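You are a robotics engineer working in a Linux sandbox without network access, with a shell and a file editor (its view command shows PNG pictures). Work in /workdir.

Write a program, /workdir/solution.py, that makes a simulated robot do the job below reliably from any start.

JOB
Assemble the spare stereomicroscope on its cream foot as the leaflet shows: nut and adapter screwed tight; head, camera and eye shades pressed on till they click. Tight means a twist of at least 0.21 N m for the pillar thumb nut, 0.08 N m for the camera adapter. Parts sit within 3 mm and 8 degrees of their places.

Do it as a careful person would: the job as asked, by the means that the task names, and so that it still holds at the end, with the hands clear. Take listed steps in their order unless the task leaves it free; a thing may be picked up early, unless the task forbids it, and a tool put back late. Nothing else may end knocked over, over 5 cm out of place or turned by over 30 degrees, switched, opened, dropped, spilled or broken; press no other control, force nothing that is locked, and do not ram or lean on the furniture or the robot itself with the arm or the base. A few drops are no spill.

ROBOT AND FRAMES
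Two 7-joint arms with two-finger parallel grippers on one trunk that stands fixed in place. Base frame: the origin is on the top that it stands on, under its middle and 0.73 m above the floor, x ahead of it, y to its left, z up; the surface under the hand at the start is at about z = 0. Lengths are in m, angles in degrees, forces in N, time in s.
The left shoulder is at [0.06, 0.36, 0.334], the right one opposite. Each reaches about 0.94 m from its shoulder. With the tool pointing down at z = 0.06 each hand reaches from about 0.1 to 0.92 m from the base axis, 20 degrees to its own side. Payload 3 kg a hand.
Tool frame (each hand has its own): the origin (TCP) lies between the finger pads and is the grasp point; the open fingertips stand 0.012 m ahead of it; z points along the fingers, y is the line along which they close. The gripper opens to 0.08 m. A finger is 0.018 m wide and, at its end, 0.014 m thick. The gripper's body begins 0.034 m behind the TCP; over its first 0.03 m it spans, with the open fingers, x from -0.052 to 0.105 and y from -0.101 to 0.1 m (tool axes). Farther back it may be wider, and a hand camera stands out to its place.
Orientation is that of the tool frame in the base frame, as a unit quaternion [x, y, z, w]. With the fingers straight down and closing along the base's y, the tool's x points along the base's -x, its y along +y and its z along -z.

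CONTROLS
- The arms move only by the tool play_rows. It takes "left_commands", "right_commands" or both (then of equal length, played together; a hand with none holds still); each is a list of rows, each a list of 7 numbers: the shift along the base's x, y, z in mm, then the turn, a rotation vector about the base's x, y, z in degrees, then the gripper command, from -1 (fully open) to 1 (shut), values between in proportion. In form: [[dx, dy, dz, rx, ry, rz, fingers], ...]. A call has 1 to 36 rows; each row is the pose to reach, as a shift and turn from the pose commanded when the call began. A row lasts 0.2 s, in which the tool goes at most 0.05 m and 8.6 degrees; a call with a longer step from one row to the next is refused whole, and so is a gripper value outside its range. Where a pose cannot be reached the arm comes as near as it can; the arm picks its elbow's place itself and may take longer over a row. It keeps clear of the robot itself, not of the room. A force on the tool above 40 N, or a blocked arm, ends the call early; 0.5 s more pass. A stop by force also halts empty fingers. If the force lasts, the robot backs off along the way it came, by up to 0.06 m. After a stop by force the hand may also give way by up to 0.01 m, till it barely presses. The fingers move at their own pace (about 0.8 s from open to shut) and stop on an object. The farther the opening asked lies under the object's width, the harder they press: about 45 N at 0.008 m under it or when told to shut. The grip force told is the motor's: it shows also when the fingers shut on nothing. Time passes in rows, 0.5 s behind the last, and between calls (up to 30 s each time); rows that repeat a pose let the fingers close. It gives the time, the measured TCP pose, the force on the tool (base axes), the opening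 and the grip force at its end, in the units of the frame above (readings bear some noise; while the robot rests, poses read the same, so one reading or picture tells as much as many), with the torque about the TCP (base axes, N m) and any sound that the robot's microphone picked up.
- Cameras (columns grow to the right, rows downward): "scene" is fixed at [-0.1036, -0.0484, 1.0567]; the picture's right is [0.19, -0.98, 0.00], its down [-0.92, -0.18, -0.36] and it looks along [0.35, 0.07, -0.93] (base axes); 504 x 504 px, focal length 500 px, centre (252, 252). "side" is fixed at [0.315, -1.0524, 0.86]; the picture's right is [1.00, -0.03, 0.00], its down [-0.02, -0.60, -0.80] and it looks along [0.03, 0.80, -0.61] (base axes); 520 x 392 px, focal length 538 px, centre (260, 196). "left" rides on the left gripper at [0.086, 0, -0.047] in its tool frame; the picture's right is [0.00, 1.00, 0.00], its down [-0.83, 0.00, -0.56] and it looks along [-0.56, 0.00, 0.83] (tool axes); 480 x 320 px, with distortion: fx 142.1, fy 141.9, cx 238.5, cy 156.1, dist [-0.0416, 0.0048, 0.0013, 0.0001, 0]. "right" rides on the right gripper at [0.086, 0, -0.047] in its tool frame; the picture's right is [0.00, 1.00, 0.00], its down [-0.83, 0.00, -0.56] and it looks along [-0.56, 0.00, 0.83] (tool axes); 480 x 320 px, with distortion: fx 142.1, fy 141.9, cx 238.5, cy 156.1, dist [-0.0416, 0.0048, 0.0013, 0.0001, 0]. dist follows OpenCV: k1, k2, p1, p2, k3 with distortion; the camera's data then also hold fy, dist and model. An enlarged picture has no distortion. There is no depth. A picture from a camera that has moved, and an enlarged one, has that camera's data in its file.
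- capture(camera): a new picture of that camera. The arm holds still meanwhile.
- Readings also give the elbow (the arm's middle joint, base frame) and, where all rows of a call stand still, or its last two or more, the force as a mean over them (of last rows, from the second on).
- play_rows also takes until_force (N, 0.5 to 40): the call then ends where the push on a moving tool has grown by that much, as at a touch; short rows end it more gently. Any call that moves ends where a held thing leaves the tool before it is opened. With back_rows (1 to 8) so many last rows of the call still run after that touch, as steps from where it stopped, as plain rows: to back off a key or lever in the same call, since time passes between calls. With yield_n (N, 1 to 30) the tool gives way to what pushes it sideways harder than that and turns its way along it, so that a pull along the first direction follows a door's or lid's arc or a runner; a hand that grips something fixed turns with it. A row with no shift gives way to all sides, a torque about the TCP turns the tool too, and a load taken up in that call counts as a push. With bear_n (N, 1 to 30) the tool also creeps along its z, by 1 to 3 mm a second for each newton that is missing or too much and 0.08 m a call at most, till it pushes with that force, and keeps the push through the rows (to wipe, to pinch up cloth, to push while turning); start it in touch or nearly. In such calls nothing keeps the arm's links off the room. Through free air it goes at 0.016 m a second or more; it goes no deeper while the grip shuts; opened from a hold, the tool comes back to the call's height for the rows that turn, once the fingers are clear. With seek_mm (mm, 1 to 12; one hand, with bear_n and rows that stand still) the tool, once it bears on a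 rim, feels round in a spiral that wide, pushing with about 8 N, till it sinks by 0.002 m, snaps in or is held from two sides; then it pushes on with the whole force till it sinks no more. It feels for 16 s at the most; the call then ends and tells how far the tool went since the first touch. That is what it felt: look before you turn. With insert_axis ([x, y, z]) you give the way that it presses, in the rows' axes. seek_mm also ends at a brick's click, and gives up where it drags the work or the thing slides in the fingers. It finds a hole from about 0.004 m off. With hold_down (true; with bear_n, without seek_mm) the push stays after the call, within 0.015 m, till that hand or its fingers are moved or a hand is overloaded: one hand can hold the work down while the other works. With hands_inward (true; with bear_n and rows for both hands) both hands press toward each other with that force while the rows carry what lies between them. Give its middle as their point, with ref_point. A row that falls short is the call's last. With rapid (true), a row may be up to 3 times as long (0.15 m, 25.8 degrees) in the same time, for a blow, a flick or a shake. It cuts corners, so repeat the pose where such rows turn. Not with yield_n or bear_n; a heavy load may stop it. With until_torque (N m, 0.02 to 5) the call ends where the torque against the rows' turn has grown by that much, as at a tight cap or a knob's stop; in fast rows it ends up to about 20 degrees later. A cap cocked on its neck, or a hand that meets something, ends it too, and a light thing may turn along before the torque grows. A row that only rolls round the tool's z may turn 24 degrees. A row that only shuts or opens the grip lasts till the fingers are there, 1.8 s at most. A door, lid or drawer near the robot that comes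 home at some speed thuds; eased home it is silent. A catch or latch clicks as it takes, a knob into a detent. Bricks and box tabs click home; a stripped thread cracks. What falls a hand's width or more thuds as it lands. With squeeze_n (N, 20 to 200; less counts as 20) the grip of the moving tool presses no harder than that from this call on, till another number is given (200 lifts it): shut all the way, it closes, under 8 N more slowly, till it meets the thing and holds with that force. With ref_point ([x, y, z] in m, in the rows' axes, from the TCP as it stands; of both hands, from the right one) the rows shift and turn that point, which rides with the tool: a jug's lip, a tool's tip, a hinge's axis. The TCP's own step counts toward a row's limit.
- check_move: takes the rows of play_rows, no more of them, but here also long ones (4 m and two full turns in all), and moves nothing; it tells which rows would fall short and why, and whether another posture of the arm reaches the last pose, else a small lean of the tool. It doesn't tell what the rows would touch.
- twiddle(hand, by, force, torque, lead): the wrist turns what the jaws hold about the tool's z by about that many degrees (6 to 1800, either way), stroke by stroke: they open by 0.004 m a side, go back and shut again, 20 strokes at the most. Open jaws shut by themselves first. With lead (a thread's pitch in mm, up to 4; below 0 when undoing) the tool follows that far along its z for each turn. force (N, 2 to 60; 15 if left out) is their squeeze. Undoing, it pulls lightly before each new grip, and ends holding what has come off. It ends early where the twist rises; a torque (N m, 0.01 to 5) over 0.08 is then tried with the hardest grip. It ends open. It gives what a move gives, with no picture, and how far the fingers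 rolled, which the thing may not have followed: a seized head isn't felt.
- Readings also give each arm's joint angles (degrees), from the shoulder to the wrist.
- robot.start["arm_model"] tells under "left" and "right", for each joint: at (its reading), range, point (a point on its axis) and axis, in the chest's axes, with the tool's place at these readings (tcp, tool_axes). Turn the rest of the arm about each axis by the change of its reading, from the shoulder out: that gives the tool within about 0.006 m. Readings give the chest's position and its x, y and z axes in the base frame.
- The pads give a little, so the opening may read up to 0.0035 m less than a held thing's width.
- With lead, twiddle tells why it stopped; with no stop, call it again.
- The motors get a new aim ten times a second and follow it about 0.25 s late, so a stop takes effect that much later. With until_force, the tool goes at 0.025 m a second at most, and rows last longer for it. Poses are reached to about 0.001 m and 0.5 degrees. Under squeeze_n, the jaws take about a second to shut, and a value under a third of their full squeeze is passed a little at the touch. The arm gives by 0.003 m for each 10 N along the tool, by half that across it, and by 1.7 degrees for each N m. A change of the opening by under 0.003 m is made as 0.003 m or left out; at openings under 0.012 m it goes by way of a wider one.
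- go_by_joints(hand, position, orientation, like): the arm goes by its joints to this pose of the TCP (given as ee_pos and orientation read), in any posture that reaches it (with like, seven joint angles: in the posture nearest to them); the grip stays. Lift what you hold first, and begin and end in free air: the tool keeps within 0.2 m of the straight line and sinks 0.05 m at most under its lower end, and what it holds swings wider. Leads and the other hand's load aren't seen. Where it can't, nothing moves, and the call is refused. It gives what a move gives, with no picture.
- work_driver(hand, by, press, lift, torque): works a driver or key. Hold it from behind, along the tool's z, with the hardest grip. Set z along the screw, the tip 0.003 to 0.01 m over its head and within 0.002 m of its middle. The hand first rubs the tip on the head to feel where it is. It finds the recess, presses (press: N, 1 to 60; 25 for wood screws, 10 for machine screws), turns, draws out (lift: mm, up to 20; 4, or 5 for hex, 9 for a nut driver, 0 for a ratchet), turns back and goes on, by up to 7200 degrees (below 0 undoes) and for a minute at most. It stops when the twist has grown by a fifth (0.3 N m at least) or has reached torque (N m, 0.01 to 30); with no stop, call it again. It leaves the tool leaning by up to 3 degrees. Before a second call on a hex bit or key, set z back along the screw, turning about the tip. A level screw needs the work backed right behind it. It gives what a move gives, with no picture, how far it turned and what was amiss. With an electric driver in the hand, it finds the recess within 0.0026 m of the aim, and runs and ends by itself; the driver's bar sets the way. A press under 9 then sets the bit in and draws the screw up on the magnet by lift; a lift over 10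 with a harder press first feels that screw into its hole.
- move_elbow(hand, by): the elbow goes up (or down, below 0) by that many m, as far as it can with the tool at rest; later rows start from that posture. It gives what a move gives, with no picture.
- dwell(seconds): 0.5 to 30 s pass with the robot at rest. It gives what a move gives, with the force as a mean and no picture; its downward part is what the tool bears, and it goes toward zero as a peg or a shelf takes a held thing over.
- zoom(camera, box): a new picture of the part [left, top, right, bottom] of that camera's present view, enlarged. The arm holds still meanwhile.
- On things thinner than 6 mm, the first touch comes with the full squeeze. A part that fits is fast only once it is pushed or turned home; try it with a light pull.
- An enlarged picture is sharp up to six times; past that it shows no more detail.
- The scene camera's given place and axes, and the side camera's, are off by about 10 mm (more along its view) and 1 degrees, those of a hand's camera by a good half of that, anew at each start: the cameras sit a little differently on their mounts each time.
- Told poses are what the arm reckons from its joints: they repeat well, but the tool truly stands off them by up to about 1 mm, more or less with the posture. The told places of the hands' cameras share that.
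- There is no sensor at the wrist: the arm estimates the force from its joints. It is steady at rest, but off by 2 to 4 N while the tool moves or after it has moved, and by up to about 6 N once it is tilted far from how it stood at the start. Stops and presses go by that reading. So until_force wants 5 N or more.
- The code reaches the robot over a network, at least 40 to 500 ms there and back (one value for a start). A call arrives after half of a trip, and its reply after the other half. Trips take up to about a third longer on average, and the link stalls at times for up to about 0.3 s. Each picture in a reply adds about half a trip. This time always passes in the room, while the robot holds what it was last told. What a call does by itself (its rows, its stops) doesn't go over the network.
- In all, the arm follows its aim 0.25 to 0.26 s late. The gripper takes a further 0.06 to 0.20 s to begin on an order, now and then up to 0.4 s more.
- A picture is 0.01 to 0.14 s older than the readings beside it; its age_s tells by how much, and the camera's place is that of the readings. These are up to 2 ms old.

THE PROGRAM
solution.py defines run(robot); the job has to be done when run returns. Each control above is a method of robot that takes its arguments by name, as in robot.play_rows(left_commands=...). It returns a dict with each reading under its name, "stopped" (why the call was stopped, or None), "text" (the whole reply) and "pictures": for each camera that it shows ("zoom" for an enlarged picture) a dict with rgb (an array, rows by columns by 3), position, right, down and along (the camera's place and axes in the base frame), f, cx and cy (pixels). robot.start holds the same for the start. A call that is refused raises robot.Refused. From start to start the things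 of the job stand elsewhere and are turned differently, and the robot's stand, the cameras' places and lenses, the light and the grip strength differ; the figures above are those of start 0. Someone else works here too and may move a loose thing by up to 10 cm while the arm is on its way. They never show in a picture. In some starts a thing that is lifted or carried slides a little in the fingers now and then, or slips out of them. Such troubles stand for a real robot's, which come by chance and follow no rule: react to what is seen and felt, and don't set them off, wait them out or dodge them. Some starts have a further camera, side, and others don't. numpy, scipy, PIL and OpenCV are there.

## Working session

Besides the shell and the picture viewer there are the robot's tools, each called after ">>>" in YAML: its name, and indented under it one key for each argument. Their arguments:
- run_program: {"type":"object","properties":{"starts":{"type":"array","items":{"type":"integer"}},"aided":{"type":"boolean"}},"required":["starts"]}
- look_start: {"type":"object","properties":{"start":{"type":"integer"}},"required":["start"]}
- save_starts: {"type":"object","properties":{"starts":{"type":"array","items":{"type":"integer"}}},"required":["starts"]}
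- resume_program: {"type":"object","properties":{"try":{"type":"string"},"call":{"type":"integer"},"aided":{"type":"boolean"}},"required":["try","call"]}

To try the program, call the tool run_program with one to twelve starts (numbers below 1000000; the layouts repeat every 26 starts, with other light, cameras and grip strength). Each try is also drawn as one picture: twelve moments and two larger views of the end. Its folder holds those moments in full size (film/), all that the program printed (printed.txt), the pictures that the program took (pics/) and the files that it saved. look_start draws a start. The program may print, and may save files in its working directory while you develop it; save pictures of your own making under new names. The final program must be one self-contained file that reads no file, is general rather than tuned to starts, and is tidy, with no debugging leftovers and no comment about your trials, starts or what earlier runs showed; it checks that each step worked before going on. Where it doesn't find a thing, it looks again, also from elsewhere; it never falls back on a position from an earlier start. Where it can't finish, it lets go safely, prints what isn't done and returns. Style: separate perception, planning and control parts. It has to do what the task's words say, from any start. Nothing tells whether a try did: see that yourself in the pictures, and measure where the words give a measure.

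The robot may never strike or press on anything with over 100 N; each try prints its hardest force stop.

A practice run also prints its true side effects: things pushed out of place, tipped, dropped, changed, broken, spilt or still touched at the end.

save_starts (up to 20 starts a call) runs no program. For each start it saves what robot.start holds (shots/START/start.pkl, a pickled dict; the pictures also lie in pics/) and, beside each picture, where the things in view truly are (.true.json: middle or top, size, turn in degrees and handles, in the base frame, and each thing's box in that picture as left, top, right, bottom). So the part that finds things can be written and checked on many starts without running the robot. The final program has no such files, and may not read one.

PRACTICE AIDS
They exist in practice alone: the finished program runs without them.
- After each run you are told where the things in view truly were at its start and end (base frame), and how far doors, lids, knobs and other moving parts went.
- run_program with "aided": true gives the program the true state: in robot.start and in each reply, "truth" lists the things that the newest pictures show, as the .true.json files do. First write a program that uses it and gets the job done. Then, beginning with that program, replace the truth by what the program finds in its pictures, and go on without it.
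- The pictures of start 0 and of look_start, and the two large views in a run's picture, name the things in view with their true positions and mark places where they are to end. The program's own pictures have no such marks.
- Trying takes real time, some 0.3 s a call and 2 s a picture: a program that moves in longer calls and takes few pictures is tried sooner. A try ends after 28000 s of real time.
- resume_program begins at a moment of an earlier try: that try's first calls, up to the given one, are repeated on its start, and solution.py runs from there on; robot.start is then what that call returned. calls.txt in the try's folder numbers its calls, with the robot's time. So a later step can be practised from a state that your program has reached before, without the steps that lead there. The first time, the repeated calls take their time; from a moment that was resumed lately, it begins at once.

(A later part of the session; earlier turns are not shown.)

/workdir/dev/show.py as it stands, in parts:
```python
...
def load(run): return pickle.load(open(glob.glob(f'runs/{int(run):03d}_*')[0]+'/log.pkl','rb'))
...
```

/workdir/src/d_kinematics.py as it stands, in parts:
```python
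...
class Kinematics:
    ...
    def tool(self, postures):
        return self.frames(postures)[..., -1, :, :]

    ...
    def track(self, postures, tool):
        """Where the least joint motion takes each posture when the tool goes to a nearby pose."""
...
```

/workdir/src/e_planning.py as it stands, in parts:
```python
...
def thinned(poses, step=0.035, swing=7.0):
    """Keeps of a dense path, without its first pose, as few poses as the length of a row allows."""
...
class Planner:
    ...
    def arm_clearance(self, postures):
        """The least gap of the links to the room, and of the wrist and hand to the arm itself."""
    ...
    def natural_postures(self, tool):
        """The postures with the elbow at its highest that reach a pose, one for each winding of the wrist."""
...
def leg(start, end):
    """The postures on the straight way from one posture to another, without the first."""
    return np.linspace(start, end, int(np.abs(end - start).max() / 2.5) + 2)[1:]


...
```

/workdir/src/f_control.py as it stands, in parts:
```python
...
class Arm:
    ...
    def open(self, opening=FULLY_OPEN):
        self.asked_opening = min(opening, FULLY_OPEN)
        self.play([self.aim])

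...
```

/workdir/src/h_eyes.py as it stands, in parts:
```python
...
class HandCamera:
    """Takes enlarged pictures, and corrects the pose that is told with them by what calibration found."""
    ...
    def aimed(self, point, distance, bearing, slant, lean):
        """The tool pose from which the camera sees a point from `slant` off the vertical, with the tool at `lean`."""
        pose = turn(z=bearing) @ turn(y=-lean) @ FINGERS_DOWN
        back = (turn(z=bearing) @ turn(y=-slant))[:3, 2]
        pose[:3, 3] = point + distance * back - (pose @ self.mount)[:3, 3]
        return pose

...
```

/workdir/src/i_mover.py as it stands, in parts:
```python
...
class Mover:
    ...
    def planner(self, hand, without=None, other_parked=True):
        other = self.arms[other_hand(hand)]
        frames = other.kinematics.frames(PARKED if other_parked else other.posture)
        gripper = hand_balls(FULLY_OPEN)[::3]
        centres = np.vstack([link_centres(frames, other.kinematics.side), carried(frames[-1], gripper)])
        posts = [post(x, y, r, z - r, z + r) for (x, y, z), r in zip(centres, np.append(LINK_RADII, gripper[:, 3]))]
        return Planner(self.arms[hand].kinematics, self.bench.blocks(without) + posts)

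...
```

```bash
cd /workdir && cat src/g_bench.py dev/job1.py dev/exp_survey.py dev/mock.py dev/show.py dev/emb.py
```

```text
# ======================================================================================
# Planning: what is on the bench, and how a part gets from one place to another
# ======================================================================================

@dataclass(eq=False)
class Part:
    kind: Kind
    pose: np.ndarray

    @property
    def centre(self):
        return transform(self.pose, self.kind.centre)

    @property
    def solids(self):
        return placed(self.kind.solids, self.pose)

    @property
    def blocks(self):
        return [Block(s.at @ shift(z=(s.top + s.bottom) / 2), s.core, s.radius, (s.top - s.bottom) / 2)
                for s in self.solids if s.top - s.bottom > 0.5 * MM]


@dataclass
class Bench:
    room: list = field(default_factory=robot_stand)
    fitted: list = field(default_factory=list)      # the foot, and the parts on it in their order
    loose: list = field(default_factory=list)

    @property
    def foot(self):
        return self.fitted[0]

    def parts(self, without=None):
        return [part for part in self.fitted + self.loose if part is not without]

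    def blocks(self, without=None):
        return self.room + [block for part in self.parts(without) for block in part.blocks]

    def parent(self, step):
        return [part for part in self.fitted if part.kind is step.parent][step.which]

    def carry_along(self, part, pose):
        """Moves a fitted part to where it was seen, and the rest of the assembly with it."""
        change = pose @ inverse(part.pose)
        for other in self.fitted:
            other.pose = change @ other.pose


@dataclass
class Dock:
    """A place where a part is taken or left: its equivalent poses, and the straight way out of it."""
    poses: list
    way: np.ndarray
    length: float
    gape: float             # how much wider than the part the fingers are there


def table_dock(part):
    return Dock([part.pose @ t for t in part.kind.turns()], UP, 0.1, 14 * MM)


def seat_dock(step, parent):
    seat = parent.pose @ step.seat
    return Dock([seat @ t for t in step.kind.turns()], seat[:3, 2], step.entry * MM + 0.06, 8 * MM)


@dataclass
class Approach:
    """How one arm comes to a dock with a certain grip."""
    cost: float
    dock: Dock
    choice: int             # which of the dock's poses
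    posture: np.ndarray     # at the far end of the way


@dataclass
class Transfer:
    hand: str
    grip: Grip
    pick: Approach
    place: Approach

    @property
    def cost(self):
        return self.grip.cost + self.pick.cost + self.place.cost


def along(pose, way, length):
    return shift(*way * length) @ pose


def best_approach(planner, grip, dock, depth=0.0):
    """The least awkward way to bring a grip to within `depth` of a dock, or None."""
    balls = hand_balls(min(grip.width + dock.gape, FULLY_OPEN))
    body, fingers = balls[:len(HAND_BALLS)], balls[len(HAND_BALLS):]
    lengths = np.linspace(dock.length, depth, 7)
    options = []
    for choice, pose in enumerate(dock.poses):
        tool = pose @ grip.tool
        if tool[2, 2] > 0.3 or planner.hand_clearance(along(tool, dock.way, depth), balls) < 0.2 * MM:
            continue
        path = [along(tool, dock.way, length) for length in lengths]
        body_room = planner.hand_clearance(path, body).min()
        finger_room = planner.hand_clearance(path[:-1] + [along(tool, dock.way, depth + 5 * MM)], fingers).min()
        if body_room > 3 * MM and finger_room > 1.5 * MM:
            options.append((4 * shortfall(body_room, 0.025) + 3 * shortfall(finger_room, 0.008), choice, path))
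    best = None
    for crowding, choice, path in sorted(options, key=lambda option: option[0]):
        if best and crowding > best.cost - 0.1:
            break
        for posture in planner.natural_postures(path[0]):
            postures = planner.foresee(posture, path)
            cost = np.inf if postures is None else crowding + planner.strain(postures) + (posture[6] / 200) ** 2
            if cost < (best.cost if best else np.inf):
                best = Approach(float(cost), dock, choice, posture)
    return best


def best_transfer(planners, kind, source, target, depth=0.0):
    """The hand and the grip that suit both docks best, or None."""
    best = None
    for grip in sorted(kind.grips, key=lambda grip: grip.cost):
        for hand, planner in planners.items():
            if best and grip.cost > best.cost - 1:
                return best
            pick = best_approach(planner, grip, source)
            place = pick and best_approach(planner, grip, target, depth)
            if place and (best is None or Transfer(hand, grip, pick, place).cost < best.cost):
                best = Transfer(hand, grip, pick, place)
    return best
import pickle,time,base64,zlib
np.set_printoptions(suppress=True,linewidth=220,precision=2)
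def tw(T): t=twist_between(np.eye(4),T); return np.append(t[:3]/MM,np.degrees(t[3:])).round(1)
KINDS=[FOOT,DISC,CLIP,COLLAR,FOCUS_ARM,NUT,WHEEL,LIGHT,OBJECTIVE,ZOOM_RING,HEAD,ADAPTER,CAMERA,EYEPIECE,SHADE]
KN={k.name:k for k in KINDS}
LOG=[]
def keep(tag,view,items):
    LOG.append(dict(tag=tag,rgb=view.raw,f=view.focal,cx=view.centre[0],cy=view.centre[1],pose=view.pose.copy(),items=[(p.kind.name,p.pose.copy()) for p in items],extra=getattr(view,'extra',None)))
_vi=View.__init__
def _init(s,picture,pose,cover=()): _vi(s,picture,pose,cover); s.raw=picture['rgb']
View.__init__=_init
NC=[0]; _call=Link.call
def call(s,name,**kw):
    NC[0]+=1; r=_call(s,name,**kw)
    std=('stopped','text','t','pictures','truth','halt')
    ex={k:v for k,v in r.items() if k not in std and not any(k.endswith(e) for e in('ee_pos','orientation','wrist_force','wrist_torque','width','gripper_force','joint angles','elbow','chest position','chest axes',"tool's z of",'of its own','mean force'))}
    ex={k:v for k,v in ex.items() if not k.startswith('stopped in')}
    if (ex or r.get('stopped')) and name!='move_elbow': print('      #',NC[0],name,(r.get('stopped') or '')[:90],ex)
    return r
Link.call=call
class Job:
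    def __init__(s,robot):
        s.link=Link(robot); s.bench=Bench(); s.mover=Mover(s.link,s.bench); s.arms=s.mover.arms; s.cameras={h:HandCamera(a) for h,a in s.arms.items()}
    def dump(s):
        return dict(fitted=[(p.kind.name,p.pose) for p in s.bench.fitted],loose=[(p.kind.name,p.pose) for p in s.bench.loose],cams={h:(c.correction,[c.mount@inverse(c.correction)]*20) for h,c in s.cameras.items()},
           aims={h:(a.aim,a.asked_opening) for h,a in s.arms.items()},call=NC[0])
    def restore(s,d):
        s.bench.fitted=[Part(KN[n],p) for n,p in d['fitted']]; s.bench.loose=[Part(KN[n],p) for n,p in d['loose']]
        for h in HANDS: s.cameras[h].correction,s.cameras[h].told_mounts=d['cams'][h]; s.arms[h].aim,s.arms[h].asked_opening=d['aims'][h]
        NC[0]=d['call']; f,l=s.bench.fitted,s.bench.loose; start0(s); s.bench.fitted,s.bench.loose=f,l
    def calibrate(s,hand):
        cam,foot,views=s.cameras[hand],s.bench.foot,[]
        for bearing,slant,lean,dist in ((0,25,0,.28),(-70,45,5,.27),(-140,25,0,.28),(180,40,15,.25),(140,25,0,.22),(70,45,5,.27)):
            if not s.mover.visit(hand,[cam.aimed(foot.centre-(0,0,.03),d,bearing+b,slant,lean) for d in (dist,dist+.05) for b in (0,-20,20)]): print('no view',bearing); continue
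            v=cam.look(foot.centre-(0,0,.02),.12); first=not views
            poses=[shift(*v.pose[:3,2]*d*MM)@foot.pose@turn(z=a) for d in ((-18,-9,0,9,18) if first else (-6,0,6)) for a in ((-4,-2,0,2,4) if first else (0,))]
            v.foot=search(v,FOOT.solids,poses,.025).pose; views.append(v); cam.calibrate(views,foot)
        fits,miss=cam.calibrate(views,foot)
        for v in views: keep('cal',v,[foot])
        print(hand,tw(cam.correction),foot.pose[:2,3]*1000,heading(foot.pose),np.array([f.support for f in fits]),miss)
    def cover(s,hand,without):
        load=s.mover.loads[hand]; c=[x for p in s.bench.parts(without) if np.linalg.norm(p.centre-without.centre)<.2 for x in p.solids]
        if load and load.part is not without: c+=placed(load.part.kind.solids,s.arms[hand].pose@load.in_tool)
        return c
    def pick(s,T,part):
        hand,grip=T.hand,T.grip; arm,cam=s.arms[hand],s.cameras[hand]
        arm.asked_opening=min(grip.width+T.pick.dock.gape,.08)
        s.mover.travel(hand,T.pick.posture)
        v1=cam.look(part.centre,part.kind.radius+.02,s.cover(hand,part))
        f=relocate([v1],part,(5,5,.3,.1,.1,5),reach=.015,swings=(0,) if not part.kind.period and part.pose[2,2]>.9 else range(-12,13,4))
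        print('  look1',tw(inverse(part.pose)@f.pose),round(f.support,2)); part.pose=f.pose; keep('pick1',v1,[part])
        tool=lambda: table_dock(part).poses[T.pick.choice]@grip.tool
        over=transform(part.pose,part.kind.hull)[:,2].max()-tool()[2,3]+.028
        arm.move(along(tool(),UP,over))
        v2=cam.look(part.centre,part.kind.radius+.008,s.cover(hand,part))
        f=relocate([v1,v2],part,(3,3,.5,.2,.2,3))
        print('  look2',tw(inverse(part.pose)@f.pose),round(f.support,2),'lag',tw(inverse(arm.aim)@arm.pose)); part.pose=f.pose; keep('pick2',v2,[part])
        arm.move(arm.steered(along(tool(),UP,over-.008)))
        print('  lag',tw(inverse(along(tool(),UP,over-.008))@arm.pose))
        r=arm.feel(tool(),8,.005)
        print('  down',bool(r['halt']),tw(inverse(tool())@arm.pose),arm.force)
        if r['halt']: raise Trouble('touched')
        before=arm.pose
        arm.close(60)
        print('  closed',arm.opening,grip.width,arm.read('gripper_force'),tw(inverse(before)@arm.pose),arm.force)
        in_tool=inverse(before)@table_dock(part).poses[T.pick.choice]
        s.bench.loose.remove(part); s.mover.loads[hand]=Load(part,grip,in_tool)
        arm.move(along(arm.aim,UP,.1))
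        s.in_hand(hand,cam.look(transform(arm.pose@in_tool,part.kind.centre),part.kind.radius+.01),False)
    def in_hand(s,hand,view,take=True):
        load,cam=s.mover.loads[hand],s.cameras[hand]; tool=cam.tool_in(view); part=load.part; part.pose=tool@load.in_tool
        cover=view.cover; view.cover=placed(hand_solids(s.arms[hand].opening),tool)
        loose=relocate([view],part,(3,1,3,1,6,1),tool); tight=relocate([view],part,(.5,.7,.5,.3,.7,.3),tool); view.cover=cover
        print('  in hand loose',tw(inverse(tool)@loose.pose@inverse(load.in_tool)),round(loose.support,2),'tight',tw(inverse(tool)@tight.pose@inverse(load.in_tool)),round(tight.support,2))
        if take: load.in_tool=inverse(tool)@tight.pose
        view.extra=(hand,tool,s.arms[hand].opening); keep('hand',view,[part])
    def bring(s,T,step):
        hand=T.hand; arm,cam,load=s.arms[hand],s.cameras[hand],s.mover.loads[hand]; parent=s.bench.parent(step)
        s.mover.travel(hand,T.place.posture)
        seat=lambda: seat_dock(step,parent).poses[T.place.choice]
        s.tool=tool=lambda h: seat()@mm(z=h)@inverse(load.in_tool)
        s.left=lambda: tw(inverse(seat())@arm.pose@load.in_tool)
        v1=cam.look(parent.centre,parent.kind.radius+.01,s.cover(hand,parent))
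        f=relocate([v1],parent,(3,3,1,.3,.3,2),parent.pose,reach=.006,swings=(-3,0,3) if parent.kind.period else (0,))
        print('  parent1',tw(inverse(parent.pose)@f.pose),round(f.support,2)); parent.pose=f.pose; keep('par1',v1,[parent])
        arm.move(tool(step.entry+16))
        mouth=transform(seat(),(0,0,step.entry*MM-.01)); top=transform(arm.pose@load.in_tool,load.part.kind.centre)
        v2=cam.look((mouth+top)/2,load.part.kind.radius+.02,s.cover(hand,parent)); s.in_hand(hand,v2)
        f=relocate([v1,v2],parent,(2,2,1,.3,.3,2),parent.pose)
        print('  parent2',tw(inverse(parent.pose)@f.pose),round(f.support,2)); parent.pose=f.pose; keep('par2',v2,[parent])
        for h in (9,4): arm.move(arm.steered(tool(step.entry+h))); print('  at',h,s.left(),arm.force)
    def leave(s,T,step):
        hand=T.hand; arm,cam,load=s.arms[hand],s.cameras[hand],s.mover.loads[hand]; part=load.part; parent=s.bench.parent(step)
        part.pose=parent.pose@step.seat; way=T.place.dock.way
        arm.open(load.grip.width+T.place.dock.gape); print('  opened',s.left(),arm.force)
        s.mover.loads[hand]=None; s.bench.fitted.append(part)
        arm.move(along(arm.aim,way,.03),step=.01); arm.asked_opening=.08; arm.move(along(arm.aim,way,.04+max(0,(step.entry-50)*MM)))
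        s.check(hand,step,part)
    def check(s,hand,step,part):
        cam=s.cameras[hand]; parent=s.bench.parent(step)
        v=cam.look(part.centre,part.kind.radius+.025,s.cover(hand,part))
        f=relocate([v],part,(2,2,3,1,1,4),part.pose,reach=.006,axes=((0,1,0),(0,0,1)) if False else ((1,0,0),(0,1,0)))
        print('  CHECK',tw(inverse(part.pose)@f.pose),round(f.support,2)); keep('check',v,s.bench.fitted)
    def plan(s,step):
        best=None; t=time.time()
        for part in [p for p in s.bench.loose if p.kind is step.kind]:
            T=best_transfer(s.mover.planners(part),step.kind,table_dock(part),seat_dock(step,s.bench.parent(step)),.027 if step.action=='slide' else 0)
            if T and (best is None or T.cost<best[0].cost): best=T,part
        T=best[0]; print(step.kind.name,T.hand,'grip',tw(T.grip.tool@FINGERS_DOWN),'cost',round(T.grip.cost,1),round(T.pick.cost,1),round(T.place.cost,1),T.pick.posture.round(),T.place.posture.round(),round(time.time()-t,1),'s')
        return best
def start0(j):
    j.bench.room+=[box((-1,.04+.41+.19,0),(1.5,2,2)),box((.485+.24,-2,0),(2,2,2)),box((0,-.22,-.2),(.3,.22,0.003),shift(.50,.05)@turn(z=-5)@turn(y=-55))]
    P=lambda k,x,y,a=0,o=np.eye(4): Part(k,mm(x,y)@turn(z=a)@o)
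    j.bench.fitted=[P(FOOT,371,78,-73)]
    j.bench.loose=[P(DISC,323,276),P(CLIP,454,213,159,mm(-13.5)),P(CLIP,402,358,-118,mm(-13.5)),P(COLLAR,403,270,-174),P(FOCUS_ARM,448,479,-96,mm(y=47.4)),P(WHEEL,335,396),P(WHEEL,258,377),P(LIGHT,198,-97),P(OBJECTIVE,211,-288),
      P(ZOOM_RING,323,-235),P(EYEPIECE,196,0),P(EYEPIECE,431,-185),P(NUT,227,194),P(HEAD,295,-129,-80,mm(y=7.2)),P(ADAPTER,120,-105,119,mm(z=14.2)@turn(y=-90)@mm(z=-20.5)),P(CAMERA,407,-371),P(SHADE,451,-121),P(SHADE,557,-221)]
def finish(states):
    pickle.dump(LOG,open('log.pkl','wb')); pickle.dump(states,open('states.pkl','wb'))
def goto(j,hand,poses):
    pl=j.mover.planner(hand,other_parked=False); opts=[]
    for pose in poses:
        opts+=[(pl.strain(q[None])+np.abs(q-j.arms[hand].posture).max()/200,q) for q in pl.natural_postures(pose)]
    for c,q in sorted(opts,key=lambda o:o[0])[:6]:
        if c<9 and Router(pl,j.arms[hand].posture,q,j.mover.balls(hand)).path(): j.mover.route(hand,q); return True
    print('no way',hand,len(opts)); return False
def inspect(j,hand):
    """shows the held part's underside to the other hand's camera"""
    load=j.mover.loads[hand]; o=other_hand(hand); sg=1 if hand=='left' else -1
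    goto(j,hand,[shift(.45,0,.40)@turn(x=-sg*75)@turn(z=a)@inverse(load.in_tool) for a in range(0,360,20)])
    P=j.arms[hand].pose@load.in_tool; cam=j.cameras[o]
    for t in (0,30):
        goto(j,o,[P@turn(z=a)@turn(x=t)@shift(z=-.17)@inverse(cam.mount) for a in range(0,360,15)])
        v=cam.look(P[:3,3],load.part.kind.radius); v.extra=('under',); keep('under',v,[Part(load.part.kind,P)])
    j.mover.park(o)
def tr(robot,*names):
    NC[0]+=1; r=robot.capture(camera='scene'); print('   truth',[(t['name'][:12],t['centre'],t['yaw'],t['size']) for t in r['truth'] if any(n in t['name'] for n in names)])
def peek(j,T,step,tag='in'):
    arm=j.arms[T.hand]; load=j.mover.loads[T.hand]; P=arm.pose@load.in_tool
    v=j.cameras[T.hand].look(transform(P,load.part.kind.centre),load.part.kind.radius+.02); v.extra=(T.hand,j.cameras[T.hand].tool_in(v),arm.opening); keep(tag,v,[Part(load.part.kind,P),j.bench.parent(step)])
def insert(j,T,step):
    arm=j.arms[T.hand]
    r=arm.feel(j.tool(-4),7,.002); print('  felt',bool(r['halt']),j.left(),arm.force)
    if j.left()[2]>2.5:
        r=arm.play([arm.aim]*2,bear_n=8,seek_mm=3,insert_axis=list(-T.place.dock.way)); print('  sought',j.left(),arm.force)

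def nominal(j,x,y,a,head=0):
    n=len(j.bench.fitted); j.bench.fitted=[Part(FOOT,mm(x,y)@turn(z=a))]
    for st in LEAFLET[:n-1]: j.bench.fitted.append(Part(st.kind,j.bench.parent(st).pose@st.seat@turn(z=head*(st.kind is HEAD))))
def regrip(j,step,part,height):
    ADG=grips(28.5,(height,))[0]
    dock=Dock([part.pose@t for t in part.kind.turns()],part.pose[:3,2],.06,.012); best=None
    for h,pl in j.mover.planners(part).items():
        a=best_approach(pl,ADG,dock)
        if a and (best is None or a.cost<best[1].cost): best=h,a
    h,a=best; arm,cam=j.arms[h],j.cameras[h]; arm.asked_opening=.0405; j.mover.travel(h,a.posture)
    v=cam.look(part.centre,part.kind.radius+.02,j.cover(h,part)); f=relocate([v],part,(2,2,1,1,1,1),reach=.004)
    print('  regrip look',h,tw(inverse(part.pose)@f.pose),round(f.support,2)); part.pose=f.pose; keep('regrip',v,[part])
    tool=part.pose@part.kind.turns()[a.choice]@ADG.tool
    arm.move(along(tool,dock.way,.035)); arm.move(arm.steered(along(tool,dock.way,.025))); arm.move(arm.steered(tool),step=.01); return h,tool
def press(j,T,step,robot,forces=(10,14,18,24,30)):
    arm=j.arms[T.hand]
    r=arm.feel(j.tool(-6),6,.002); print('  felt',bool(r['halt']),j.left(),arm.force); peek(j,T,step)
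    for F in forces:
        if r.get('heard'): break
        r=arm.feel(j.tool(-12),F,.002); print('  felt',F,bool(r['halt']),j.left(),arm.force); tr(robot,'head')
    peek(j,T,step)
STATIONS=[("left",(.47,.32,.50),180,(-.08,-.12),(.66,.76)),("left",(.19,.2,.50),0,(0,-.15),(.80,.76)),("right",(.47,-.2,.50),180,(-.08,-.62),(.66,.2)),("right",(.19,-.12,.50),0,(0,-.62),(.80,.25))]
def run(robot):
    j=Job(robot); out=dict(scans=[],wide=[]); base=robot_stand()
    for a in j.arms.values(): a.move(shift(-.04,0,.14)@a.aim)
    ext=np.max([a.pose[:2,3] for a in j.arms.values()],axis=0); j.bench.room=base+[box((.15,-1,0),(1,1,.3)),box((-1,max(.57,ext[1]+.13),0),(1,1,2)),box((max(.7,ext[0]+.08),-1,0),(1,1,2))]
    for hand,eye,bearing,low,high in STATIONS:
        cam=j.cameras[hand]
        ok=j.mover.visit(hand,[cam.aimed(np.array(eye),0,bearing+b,0,-8) for b in (0,-15,15)]); 
        tiles=cam.scan(low,high); print(hand,ok,j.arms[hand].posture.round(),len(tiles))
        out['scans'].append(dict(hand=hand,pic=stitched(tiles,low,high),told=camera_pose(tiles[0]),tool=j.arms[hand].pose,q={h:a.posture for h,a in j.arms.items()}))
        if bearing==0: out['wide'].append(dict(hand=hand,pic=cam.zoom(cam.box_round(np.array([.58,.03,.1]),.3))))
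    r=robot.capture(camera='scene'); out['scene']=r['pictures']['scene']
    ft=[t for t in r['truth']+robot.start['truth'] if t['name']=='microscope foot'][0]
    j.bench.fitted=[Part(FOOT,shift(*ft['centre'][:2])@turn(z=ft['yaw']))]
    j.bench.room=base+[box((0,-1,0),(1,1,.08)),box((-1,.57,0),(1,1,2)),box((.7,-1,0),(1,1,2)),box((0,-.5,-.2),(.3,.5,0.003),shift(.46,.05)@turn(y=-55))]
    try:
        for h in ('right','left'): j.calibrate(h)
    finally:
        out['cor']={h:c.correction for h,c in j.cameras.items()}; out['foot']=j.bench.foot.pose; pickle.dump(out,open('survey.pkl','wb')); finish({})
import pickle,json,glob,sys,runpy,numpy as np,os
from scipy.spatial.transform import Rotation
G=runpy.run_path('/workdir/solution.py')
class Mock:
    class Refused(Exception): pass
    def __init__(s,i):
        s.start=pickle.load(open(f'/workdir/shots/{i}/start.pkl','rb')); seen={}
        for f in glob.glob(f'/workdir/shots/{i}/pics/*.true.json'):
            for t in json.load(open(f))['things']: seen[(t['name'],tuple(t['centre']))]=t
        order=[(t['name'],tuple(t['centre'])) for t in json.load(open(f'/workdir/shots/{i}/pics/000_scene.true.json'))['things']]
        s.start['truth']=[seen.pop(k) for k in order]+list(seen.values()); s.s=dict(s.start); s.k={h:G['Kinematics'](h,s.start) for h in('left','right')}; s.n=0
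    def setq(s,h,q):
        T=s.k[h].tool(np.array(q)); s.s=dict(s.s); s.s[h+'_joint angles']=list(q); s.s[h+'_ee_pos']=list(T[:3,3]); s.s[h+'_orientation']=list(Rotation.from_matrix(T[:3,:3]).as_quat()); return s.s
    def go_by_joints(s,hand,position,orientation,like): s.n+=1; return s.setq(hand,like)
    def play_rows(s,left_commands=None,right_commands=None,**kw):
        for h,rows in(('left',left_commands),('right',right_commands)):
            if rows:
                q=np.array(s.s[h+'_joint angles'])[None]; T0=s.k[h].tool(q[0])
                for r in rows:
                    T=G['turn'](*r[3:6])@T0; T[:3,3]=T0[:3,3]+np.array(r[:3])/1000; q,_=s.k[h].track(q,T)
                s.setq(h,q[0]); s.s[h+'_width']=.04*(1-rows[-1][6])
        return s.s
    def move_elbow(s,hand,by):
        q=np.array(s.s[hand+'_joint angles']); n=G['Planner'].natural_postures(type('o',(),{'kinematics':s.k[hand]}),s.k[hand].tool(q))
        return s.setq(hand,min(n,key=lambda p:abs(p[6]-q[6]))) if n else s.s
    def zoom(s,camera,box): return dict(s.s,pictures={'zoom':s.start['pictures'][camera]})
    def capture(s,camera): return dict(s.s,pictures={camera:s.start['pictures'][camera]})
    def __getattr__(s,n): return lambda **kw: s.s
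os.makedirs('/tmp/mock',exist_ok=True); os.chdir('/tmp/mock')
m=Mock(int(sys.argv[1])); G['run'](m); print('joint moves',m.n)
import sys,os,pickle,glob; sys.path.insert(0,'/workdir'); os.chdir('/workdir')
from tools_m import montage, Image
for f in sorted(glob.glob('src/[a-i]_*.py')): exec(open(f).read())
np.set_printoptions(suppress=True,linewidth=220,precision=2)
KN={k.name:k for k in list(globals().values()) if isinstance(k,Kind)}
def tw(T): t=twist_between(np.eye(4),T); return np.append(t[:3]/MM,np.degrees(t[3:])).round(1)
def overlay(e,scale=1,gain=1.3,label=True):
    v=View(e,e['pose']); im=cv2.resize(np.clip(255*(e['rgb']/255*gain)**.75,0,255).astype('u1'),None,fx=scale,fy=scale,interpolation=cv2.INTER_CUBIC)
    parts=[Part(KN[n],p) for n,p in e['items']]
    for p in parts:
        v.cover=[s for o in parts if o is not p for s in o.solids]
        for u,w in (v.outline(p.kind.solids,p.pose,9)[1]*scale).astype(int): im[w:w+2,u:u+2]=(255,0,0)
    if label: cv2.putText(im,e['tag'],(4,14),0,.5,(255,255,0),1)
    return im
def load(run): return pickle.load(open(glob.glob(f'runs/{int(run):03d}_*')[0]+'/log.pkl','rb'))
if __name__=='__main__' and len(sys.argv)>2:
    L=load(sys.argv[1]); tags=sys.argv[2].split(',')
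    sel=[dict(e,tag=f"{i} {e['tag']}") for i,e in enumerate(L) if e['tag'] in tags or tags==['all'] or str(i) in tags]
    sel=eval('sel['+(sys.argv[3] if len(sys.argv)>3 else ':')+']'); cols=int(sys.argv[4]) if len(sys.argv)>4 else 4; sc=float(sys.argv[5]) if len(sys.argv)>5 else 1
    print(len(L),len(sel)); montage([overlay(e,sc) for e in sel[:24]],cols,'m.png')
import sys,pickle,base64,zlib,glob,numpy as np
d=glob.glob(f'/workdir/runs/{int(sys.argv[1]):03d}_*')[0]; st=pickle.load(open(d+'/states.pkl','rb')); key=int(sys.argv[2]); n=int(d.split('start')[-1])
s=pickle.load(open(f'/workdir/shots/{n%26 if n%26<13 else 0}/start.pkl','rb'))
for p in s['pictures'].values(): p['rgb']=np.zeros_like(p['rgb'])
open('/workdir/dev/emb_out.py','w').write(f"STATE,START=pickle.loads(zlib.decompress(base64.b64decode({base64.b64encode(zlib.compress(pickle.dumps((st[key],s))))!r})))\n"+'''
def resumed(robot,cls):
    now=robot.start; robot.start=START; j=cls(robot); j.link.reading=now; j.restore(STATE); return j
''')
print(d,'call',st[key]['call'])
```

View /workdir/start0/pics/000_scene.png

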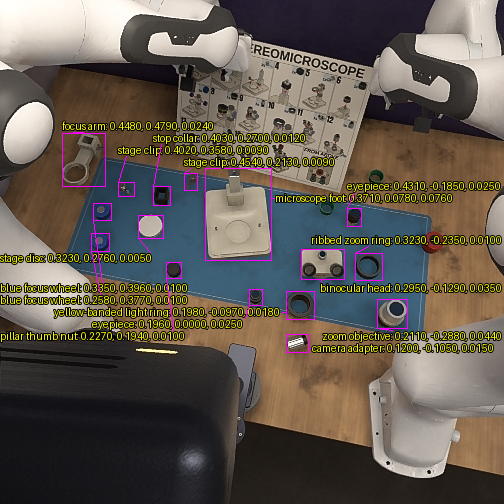

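```bash
cd /workdir && cat tools_m.py dev/t.py; ls runs | tail -5; ls runs/026_start0; cat runs/026_start0/printed.txt | tail -20; python3 - <<'E'
import pickle,numpy as np
s=pickle.load(open('shots/0/start.pkl','rb'))
print(s['arm_model']['left']['range'],s['arm_model']['right']['range'])
E
```

```text
import sys, pickle, numpy as np
from PIL import Image
def montage(ims, cols, out, scale=1):
    ims=[Image.fromarray(i) if isinstance(i,np.ndarray) else i for i in ims]
    if scale!=1: ims=[i.resize((int(i.width*scale),int(i.height*scale)),Image.LANCZOS) for i in ims]
    w=max(i.width for i in ims);h=max(i.height for i in ims)
    rows=(len(ims)+cols-1)//cols
    M=Image.new('RGB',(w*cols,h*rows))
    for k,i in enumerate(ims): M.paste(i,((k%cols)*w,(k//cols)*h))
    M.save(out)
exec(open('/workdir/dev/show.py').read().split("if __name__")[0])
import time
class R:
    def __init__(s,i): s.start=pickle.load(open(f'/workdir/shots/{i}/start.pkl','rb'))
r=R(0); link=Link(r); b=Bench(); m=Mover(link,b)
b.room+=[box((.15,-1,0),(1,1,.3)),box((-1,.57,0),(1,1,2)),box((.7,-1,0),(1,1,2))]
h='left'; k=m.arms[h].kinematics; cam=HandCamera(m.arms[h]); pl=m.planner(h)
q0=np.array([ 13.,  -8.,   6., 119.,   1.,  69.,  18.])
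T=cam.aimed(np.array((.47,.32,.5)),0,180,0,-8); q=pl.natural_postures(T)[0]; print(q,pl.strain(q[None]),pl.hand_clearance(T,m.balls(h)))
R_=Router(pl,q0,q,m.balls(h)); t=time.time(); print(R_.path() is not None,time.time()-t, R_.hand_gaps,R_.arm_gaps)
print(R_.free(leg(q0,q)))
022_start0
023_start0
024_start0
025_start0
026_start0
calls.txt
film
film.png
log.pkl
pics
printed.txt
solution.py
states.pkl
survey.pkl
left False [ 13.  -8.   6. 119.   1.  69.  18.] 6
left False [ 13.  -8.   6. 119.   1.  69.  18.] 8
right True [  54.  -38.  -18.  138.  -18.   75. -122.] 9
right True [ 26. -39.  17. 136.  14.  89.  23.] 8
no view -70
right [ 2.5  6.2 -2.5  0.6 -0.3 -0.3] [370.7   78.31] -73.373974090749 [0.78 0.71 0.69 0.72 0.71] [2.05 2.64 1.41 0.78 3.52]
left [  0.9   3.1 -12.8   0.3   0.3  -0.1] [369.85  78.16] -73.4772313256731 [0.74 0.67 0.66 0.73 0.75 0.67] [1.46 1.01 0.99 0.76 2.63 1.64]
[[-164.0, 164.0], [-99.0, 99.0], [-164.0, 164.0], [6.0, 174.0], [-164.0, 164.0], [-33.0, 179.0], [-209.0, 119.0]] [[-164.0, 164.0], [-99.0, 99.0], [-164.0, 164.0], [6.0, 174.0], [-164.0, 164.0], [-33.0, 179.0], [-209.0, 119.0]]
```

```bash
cd /workdir && export OMP_NUM_THREADS=1 OPENBLAS_NUM_THREADS=1; cat >> dev/t.py <<'E'
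def trace(pl,q0,q):
    k=pl.kinematics; path=thinned(k.tool(np.vstack([q0,leg(q0,q)]))); p=q0[None]
    for i,T in enumerate(path):
        p,ok=k.track(p,T)
        if i%4==0 or i==len(path)-1: print(p[0].round(),ok,pl.arm_clearance(p).round(3))
trace(pl,q0,q)
h='right'; cam=HandCamera(m.arms[h]); pl=m.planner(h)
q0=np.array([ 8.,  -12.,   5., 122.,   1.,  69.,  13.])
T=cam.aimed(np.array((.47,-.2,.5)),0,180,0,-8); print(pl.natural_postures(T)); trace(pl,q0,pl.natural_postures(T)[0])
E
python3 dev/t.py; head -c 1500 runs/026_start0/calls.txt
```

```text
[   6.24  -46.98    0.95  145.53   -0.28   73.51 -173.  ] 0.0 0.06
False 0.38255953788757324 [0.06 0.06] [0.05 0.05]
[ True  True  True  True  True  True  True  True  True  True  True  True  True  True  True  True  True  True  True  True  True  True  True  True  True  True  True  True  True  True  True  True  True  True  True  True
  True  True  True  True  True  True  True  True  True  True  True  True  True  True  True  True  True  True  True  True  True  True  True  True  True  True  True  True  True  True  True  True  True  True  True  True
  True  True  True  True  True]
[ 13. -10.   5. 120.   1.  69.  11.] [ True] [0.06]
[ 15. -16.   2. 124.  -0.  70. -19.] [ True] [0.06]
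[ 18. -22.  -2. 128.  -2.  71. -47.] [ True] [0.06]
[ 21. -28.  -6. 132.  -5.  71. -74.] [ True] [0.06]
[  26.  -35.  -11.  136.   -9.   73. -101.] [ True] [0.03]
[  30.  -40.  -15.  139.  -12.   74. -120.] [ True] [0.01]
[  33.  -45.  -18.  142.  -16.   75. -136.] [ True] [-0.02]
[  37.  -50.  -21.  144.  -19.   77. -152.] [ True] [-0.04]
[  37.  -51.  -21.  145.  -20.   77. -154.] [ True] [-0.05]
[array([  28.4 ,  -39.5 ,   -0.64,  140.91,   -4.37,   71.55, -151.  ])]
[  9. -13.   5. 123.   1.  69.   8.] [ True] [0.06]
[ 11. -16.   4. 125.   0.  69. -12.] [ True] [0.06]
[ 15. -19.   2. 127.  -1.  70. -31.] [ True] [0.06]
[ 18. -23.   1. 129.  -2.  70. -51.] [ True] [0.06]
[ 22. -26.  -1. 132.  -3.  70. -70.] [ True] [0.06]
[ 27. -30.  -3. 134.  -5.  71. -89.] [ True] [0.06]
[  32.  -33.   -6.  136.   -7.   71. -108.] [ True] [0.06]
[  36.  -37.   -8.  138.   -9.   72. -126.] [ True] [0.06]
[  42.  -40.  -11.  141.  -12.   73. -144.] [ True] [0.06]
1 1.6 s play_rows
2 3.2 s play_rows
3 6.7 s play_rows
4 8.0 s zoom
5 8.2 s zoom
6 8.4 s zoom
7 8.6 s zoom
8 8.8 s zoom
9 9.0 s zoom
10 9.3 s zoom
11 9.5 s zoom
12 9.7 s zoom
13 9.9 s zoom
14 10.0 s zoom
15 10.2 s zoom
16 10.4 s zoom
17 10.7 s zoom
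18 11.0 s zoom
19 14.7 s play_rows
20 21.0 s play_rows
21 21.1 s zoom
22 21.3 s zoom
23 21.5 s zoom
24 21.7 s zoom
25 21.9 s zoom
26 22.1 s zoom
27 22.2 s zoom
28 22.4 s zoom
29 22.6 s zoom
30 29.6 s play_rows
31 29.8 s zoom
32 30.0 s zoom
33 30.2 s zoom
34 30.4 s zoom
35 30.6 s zoom
36 30.8 s zoom
37 30.9 s zoom
38 31.1 s zoom
39 31.4 s zoom
40 31.6 s capture
41 34.3 s play_rows
42 34.4 s zoom
43 40.0 s play_rows
44 44.6 s play_rows
45 44.7 s zoom
46 47.1 s play_rows
47 47.2 s zoom
48 49.0 s play_rows
49 49.1 s zoom
50 52.9 s play_rows
51 53.0 s zoom
52 59.6 s play_rows
53 64.4 s play_rows
54 64.6 s zoom
55 68.0 s play_rows
56 68.1 s zoom
57 70.5 s play_rows
58 70.6 s zoom
59 73.2 s play_rows
60 73.4 s zoom
61 76.1 s play_rows
62 76.2 s zoom
63 81.2 s play_rows
64 85.4 s play_rows
65 85.5 s zoom
```

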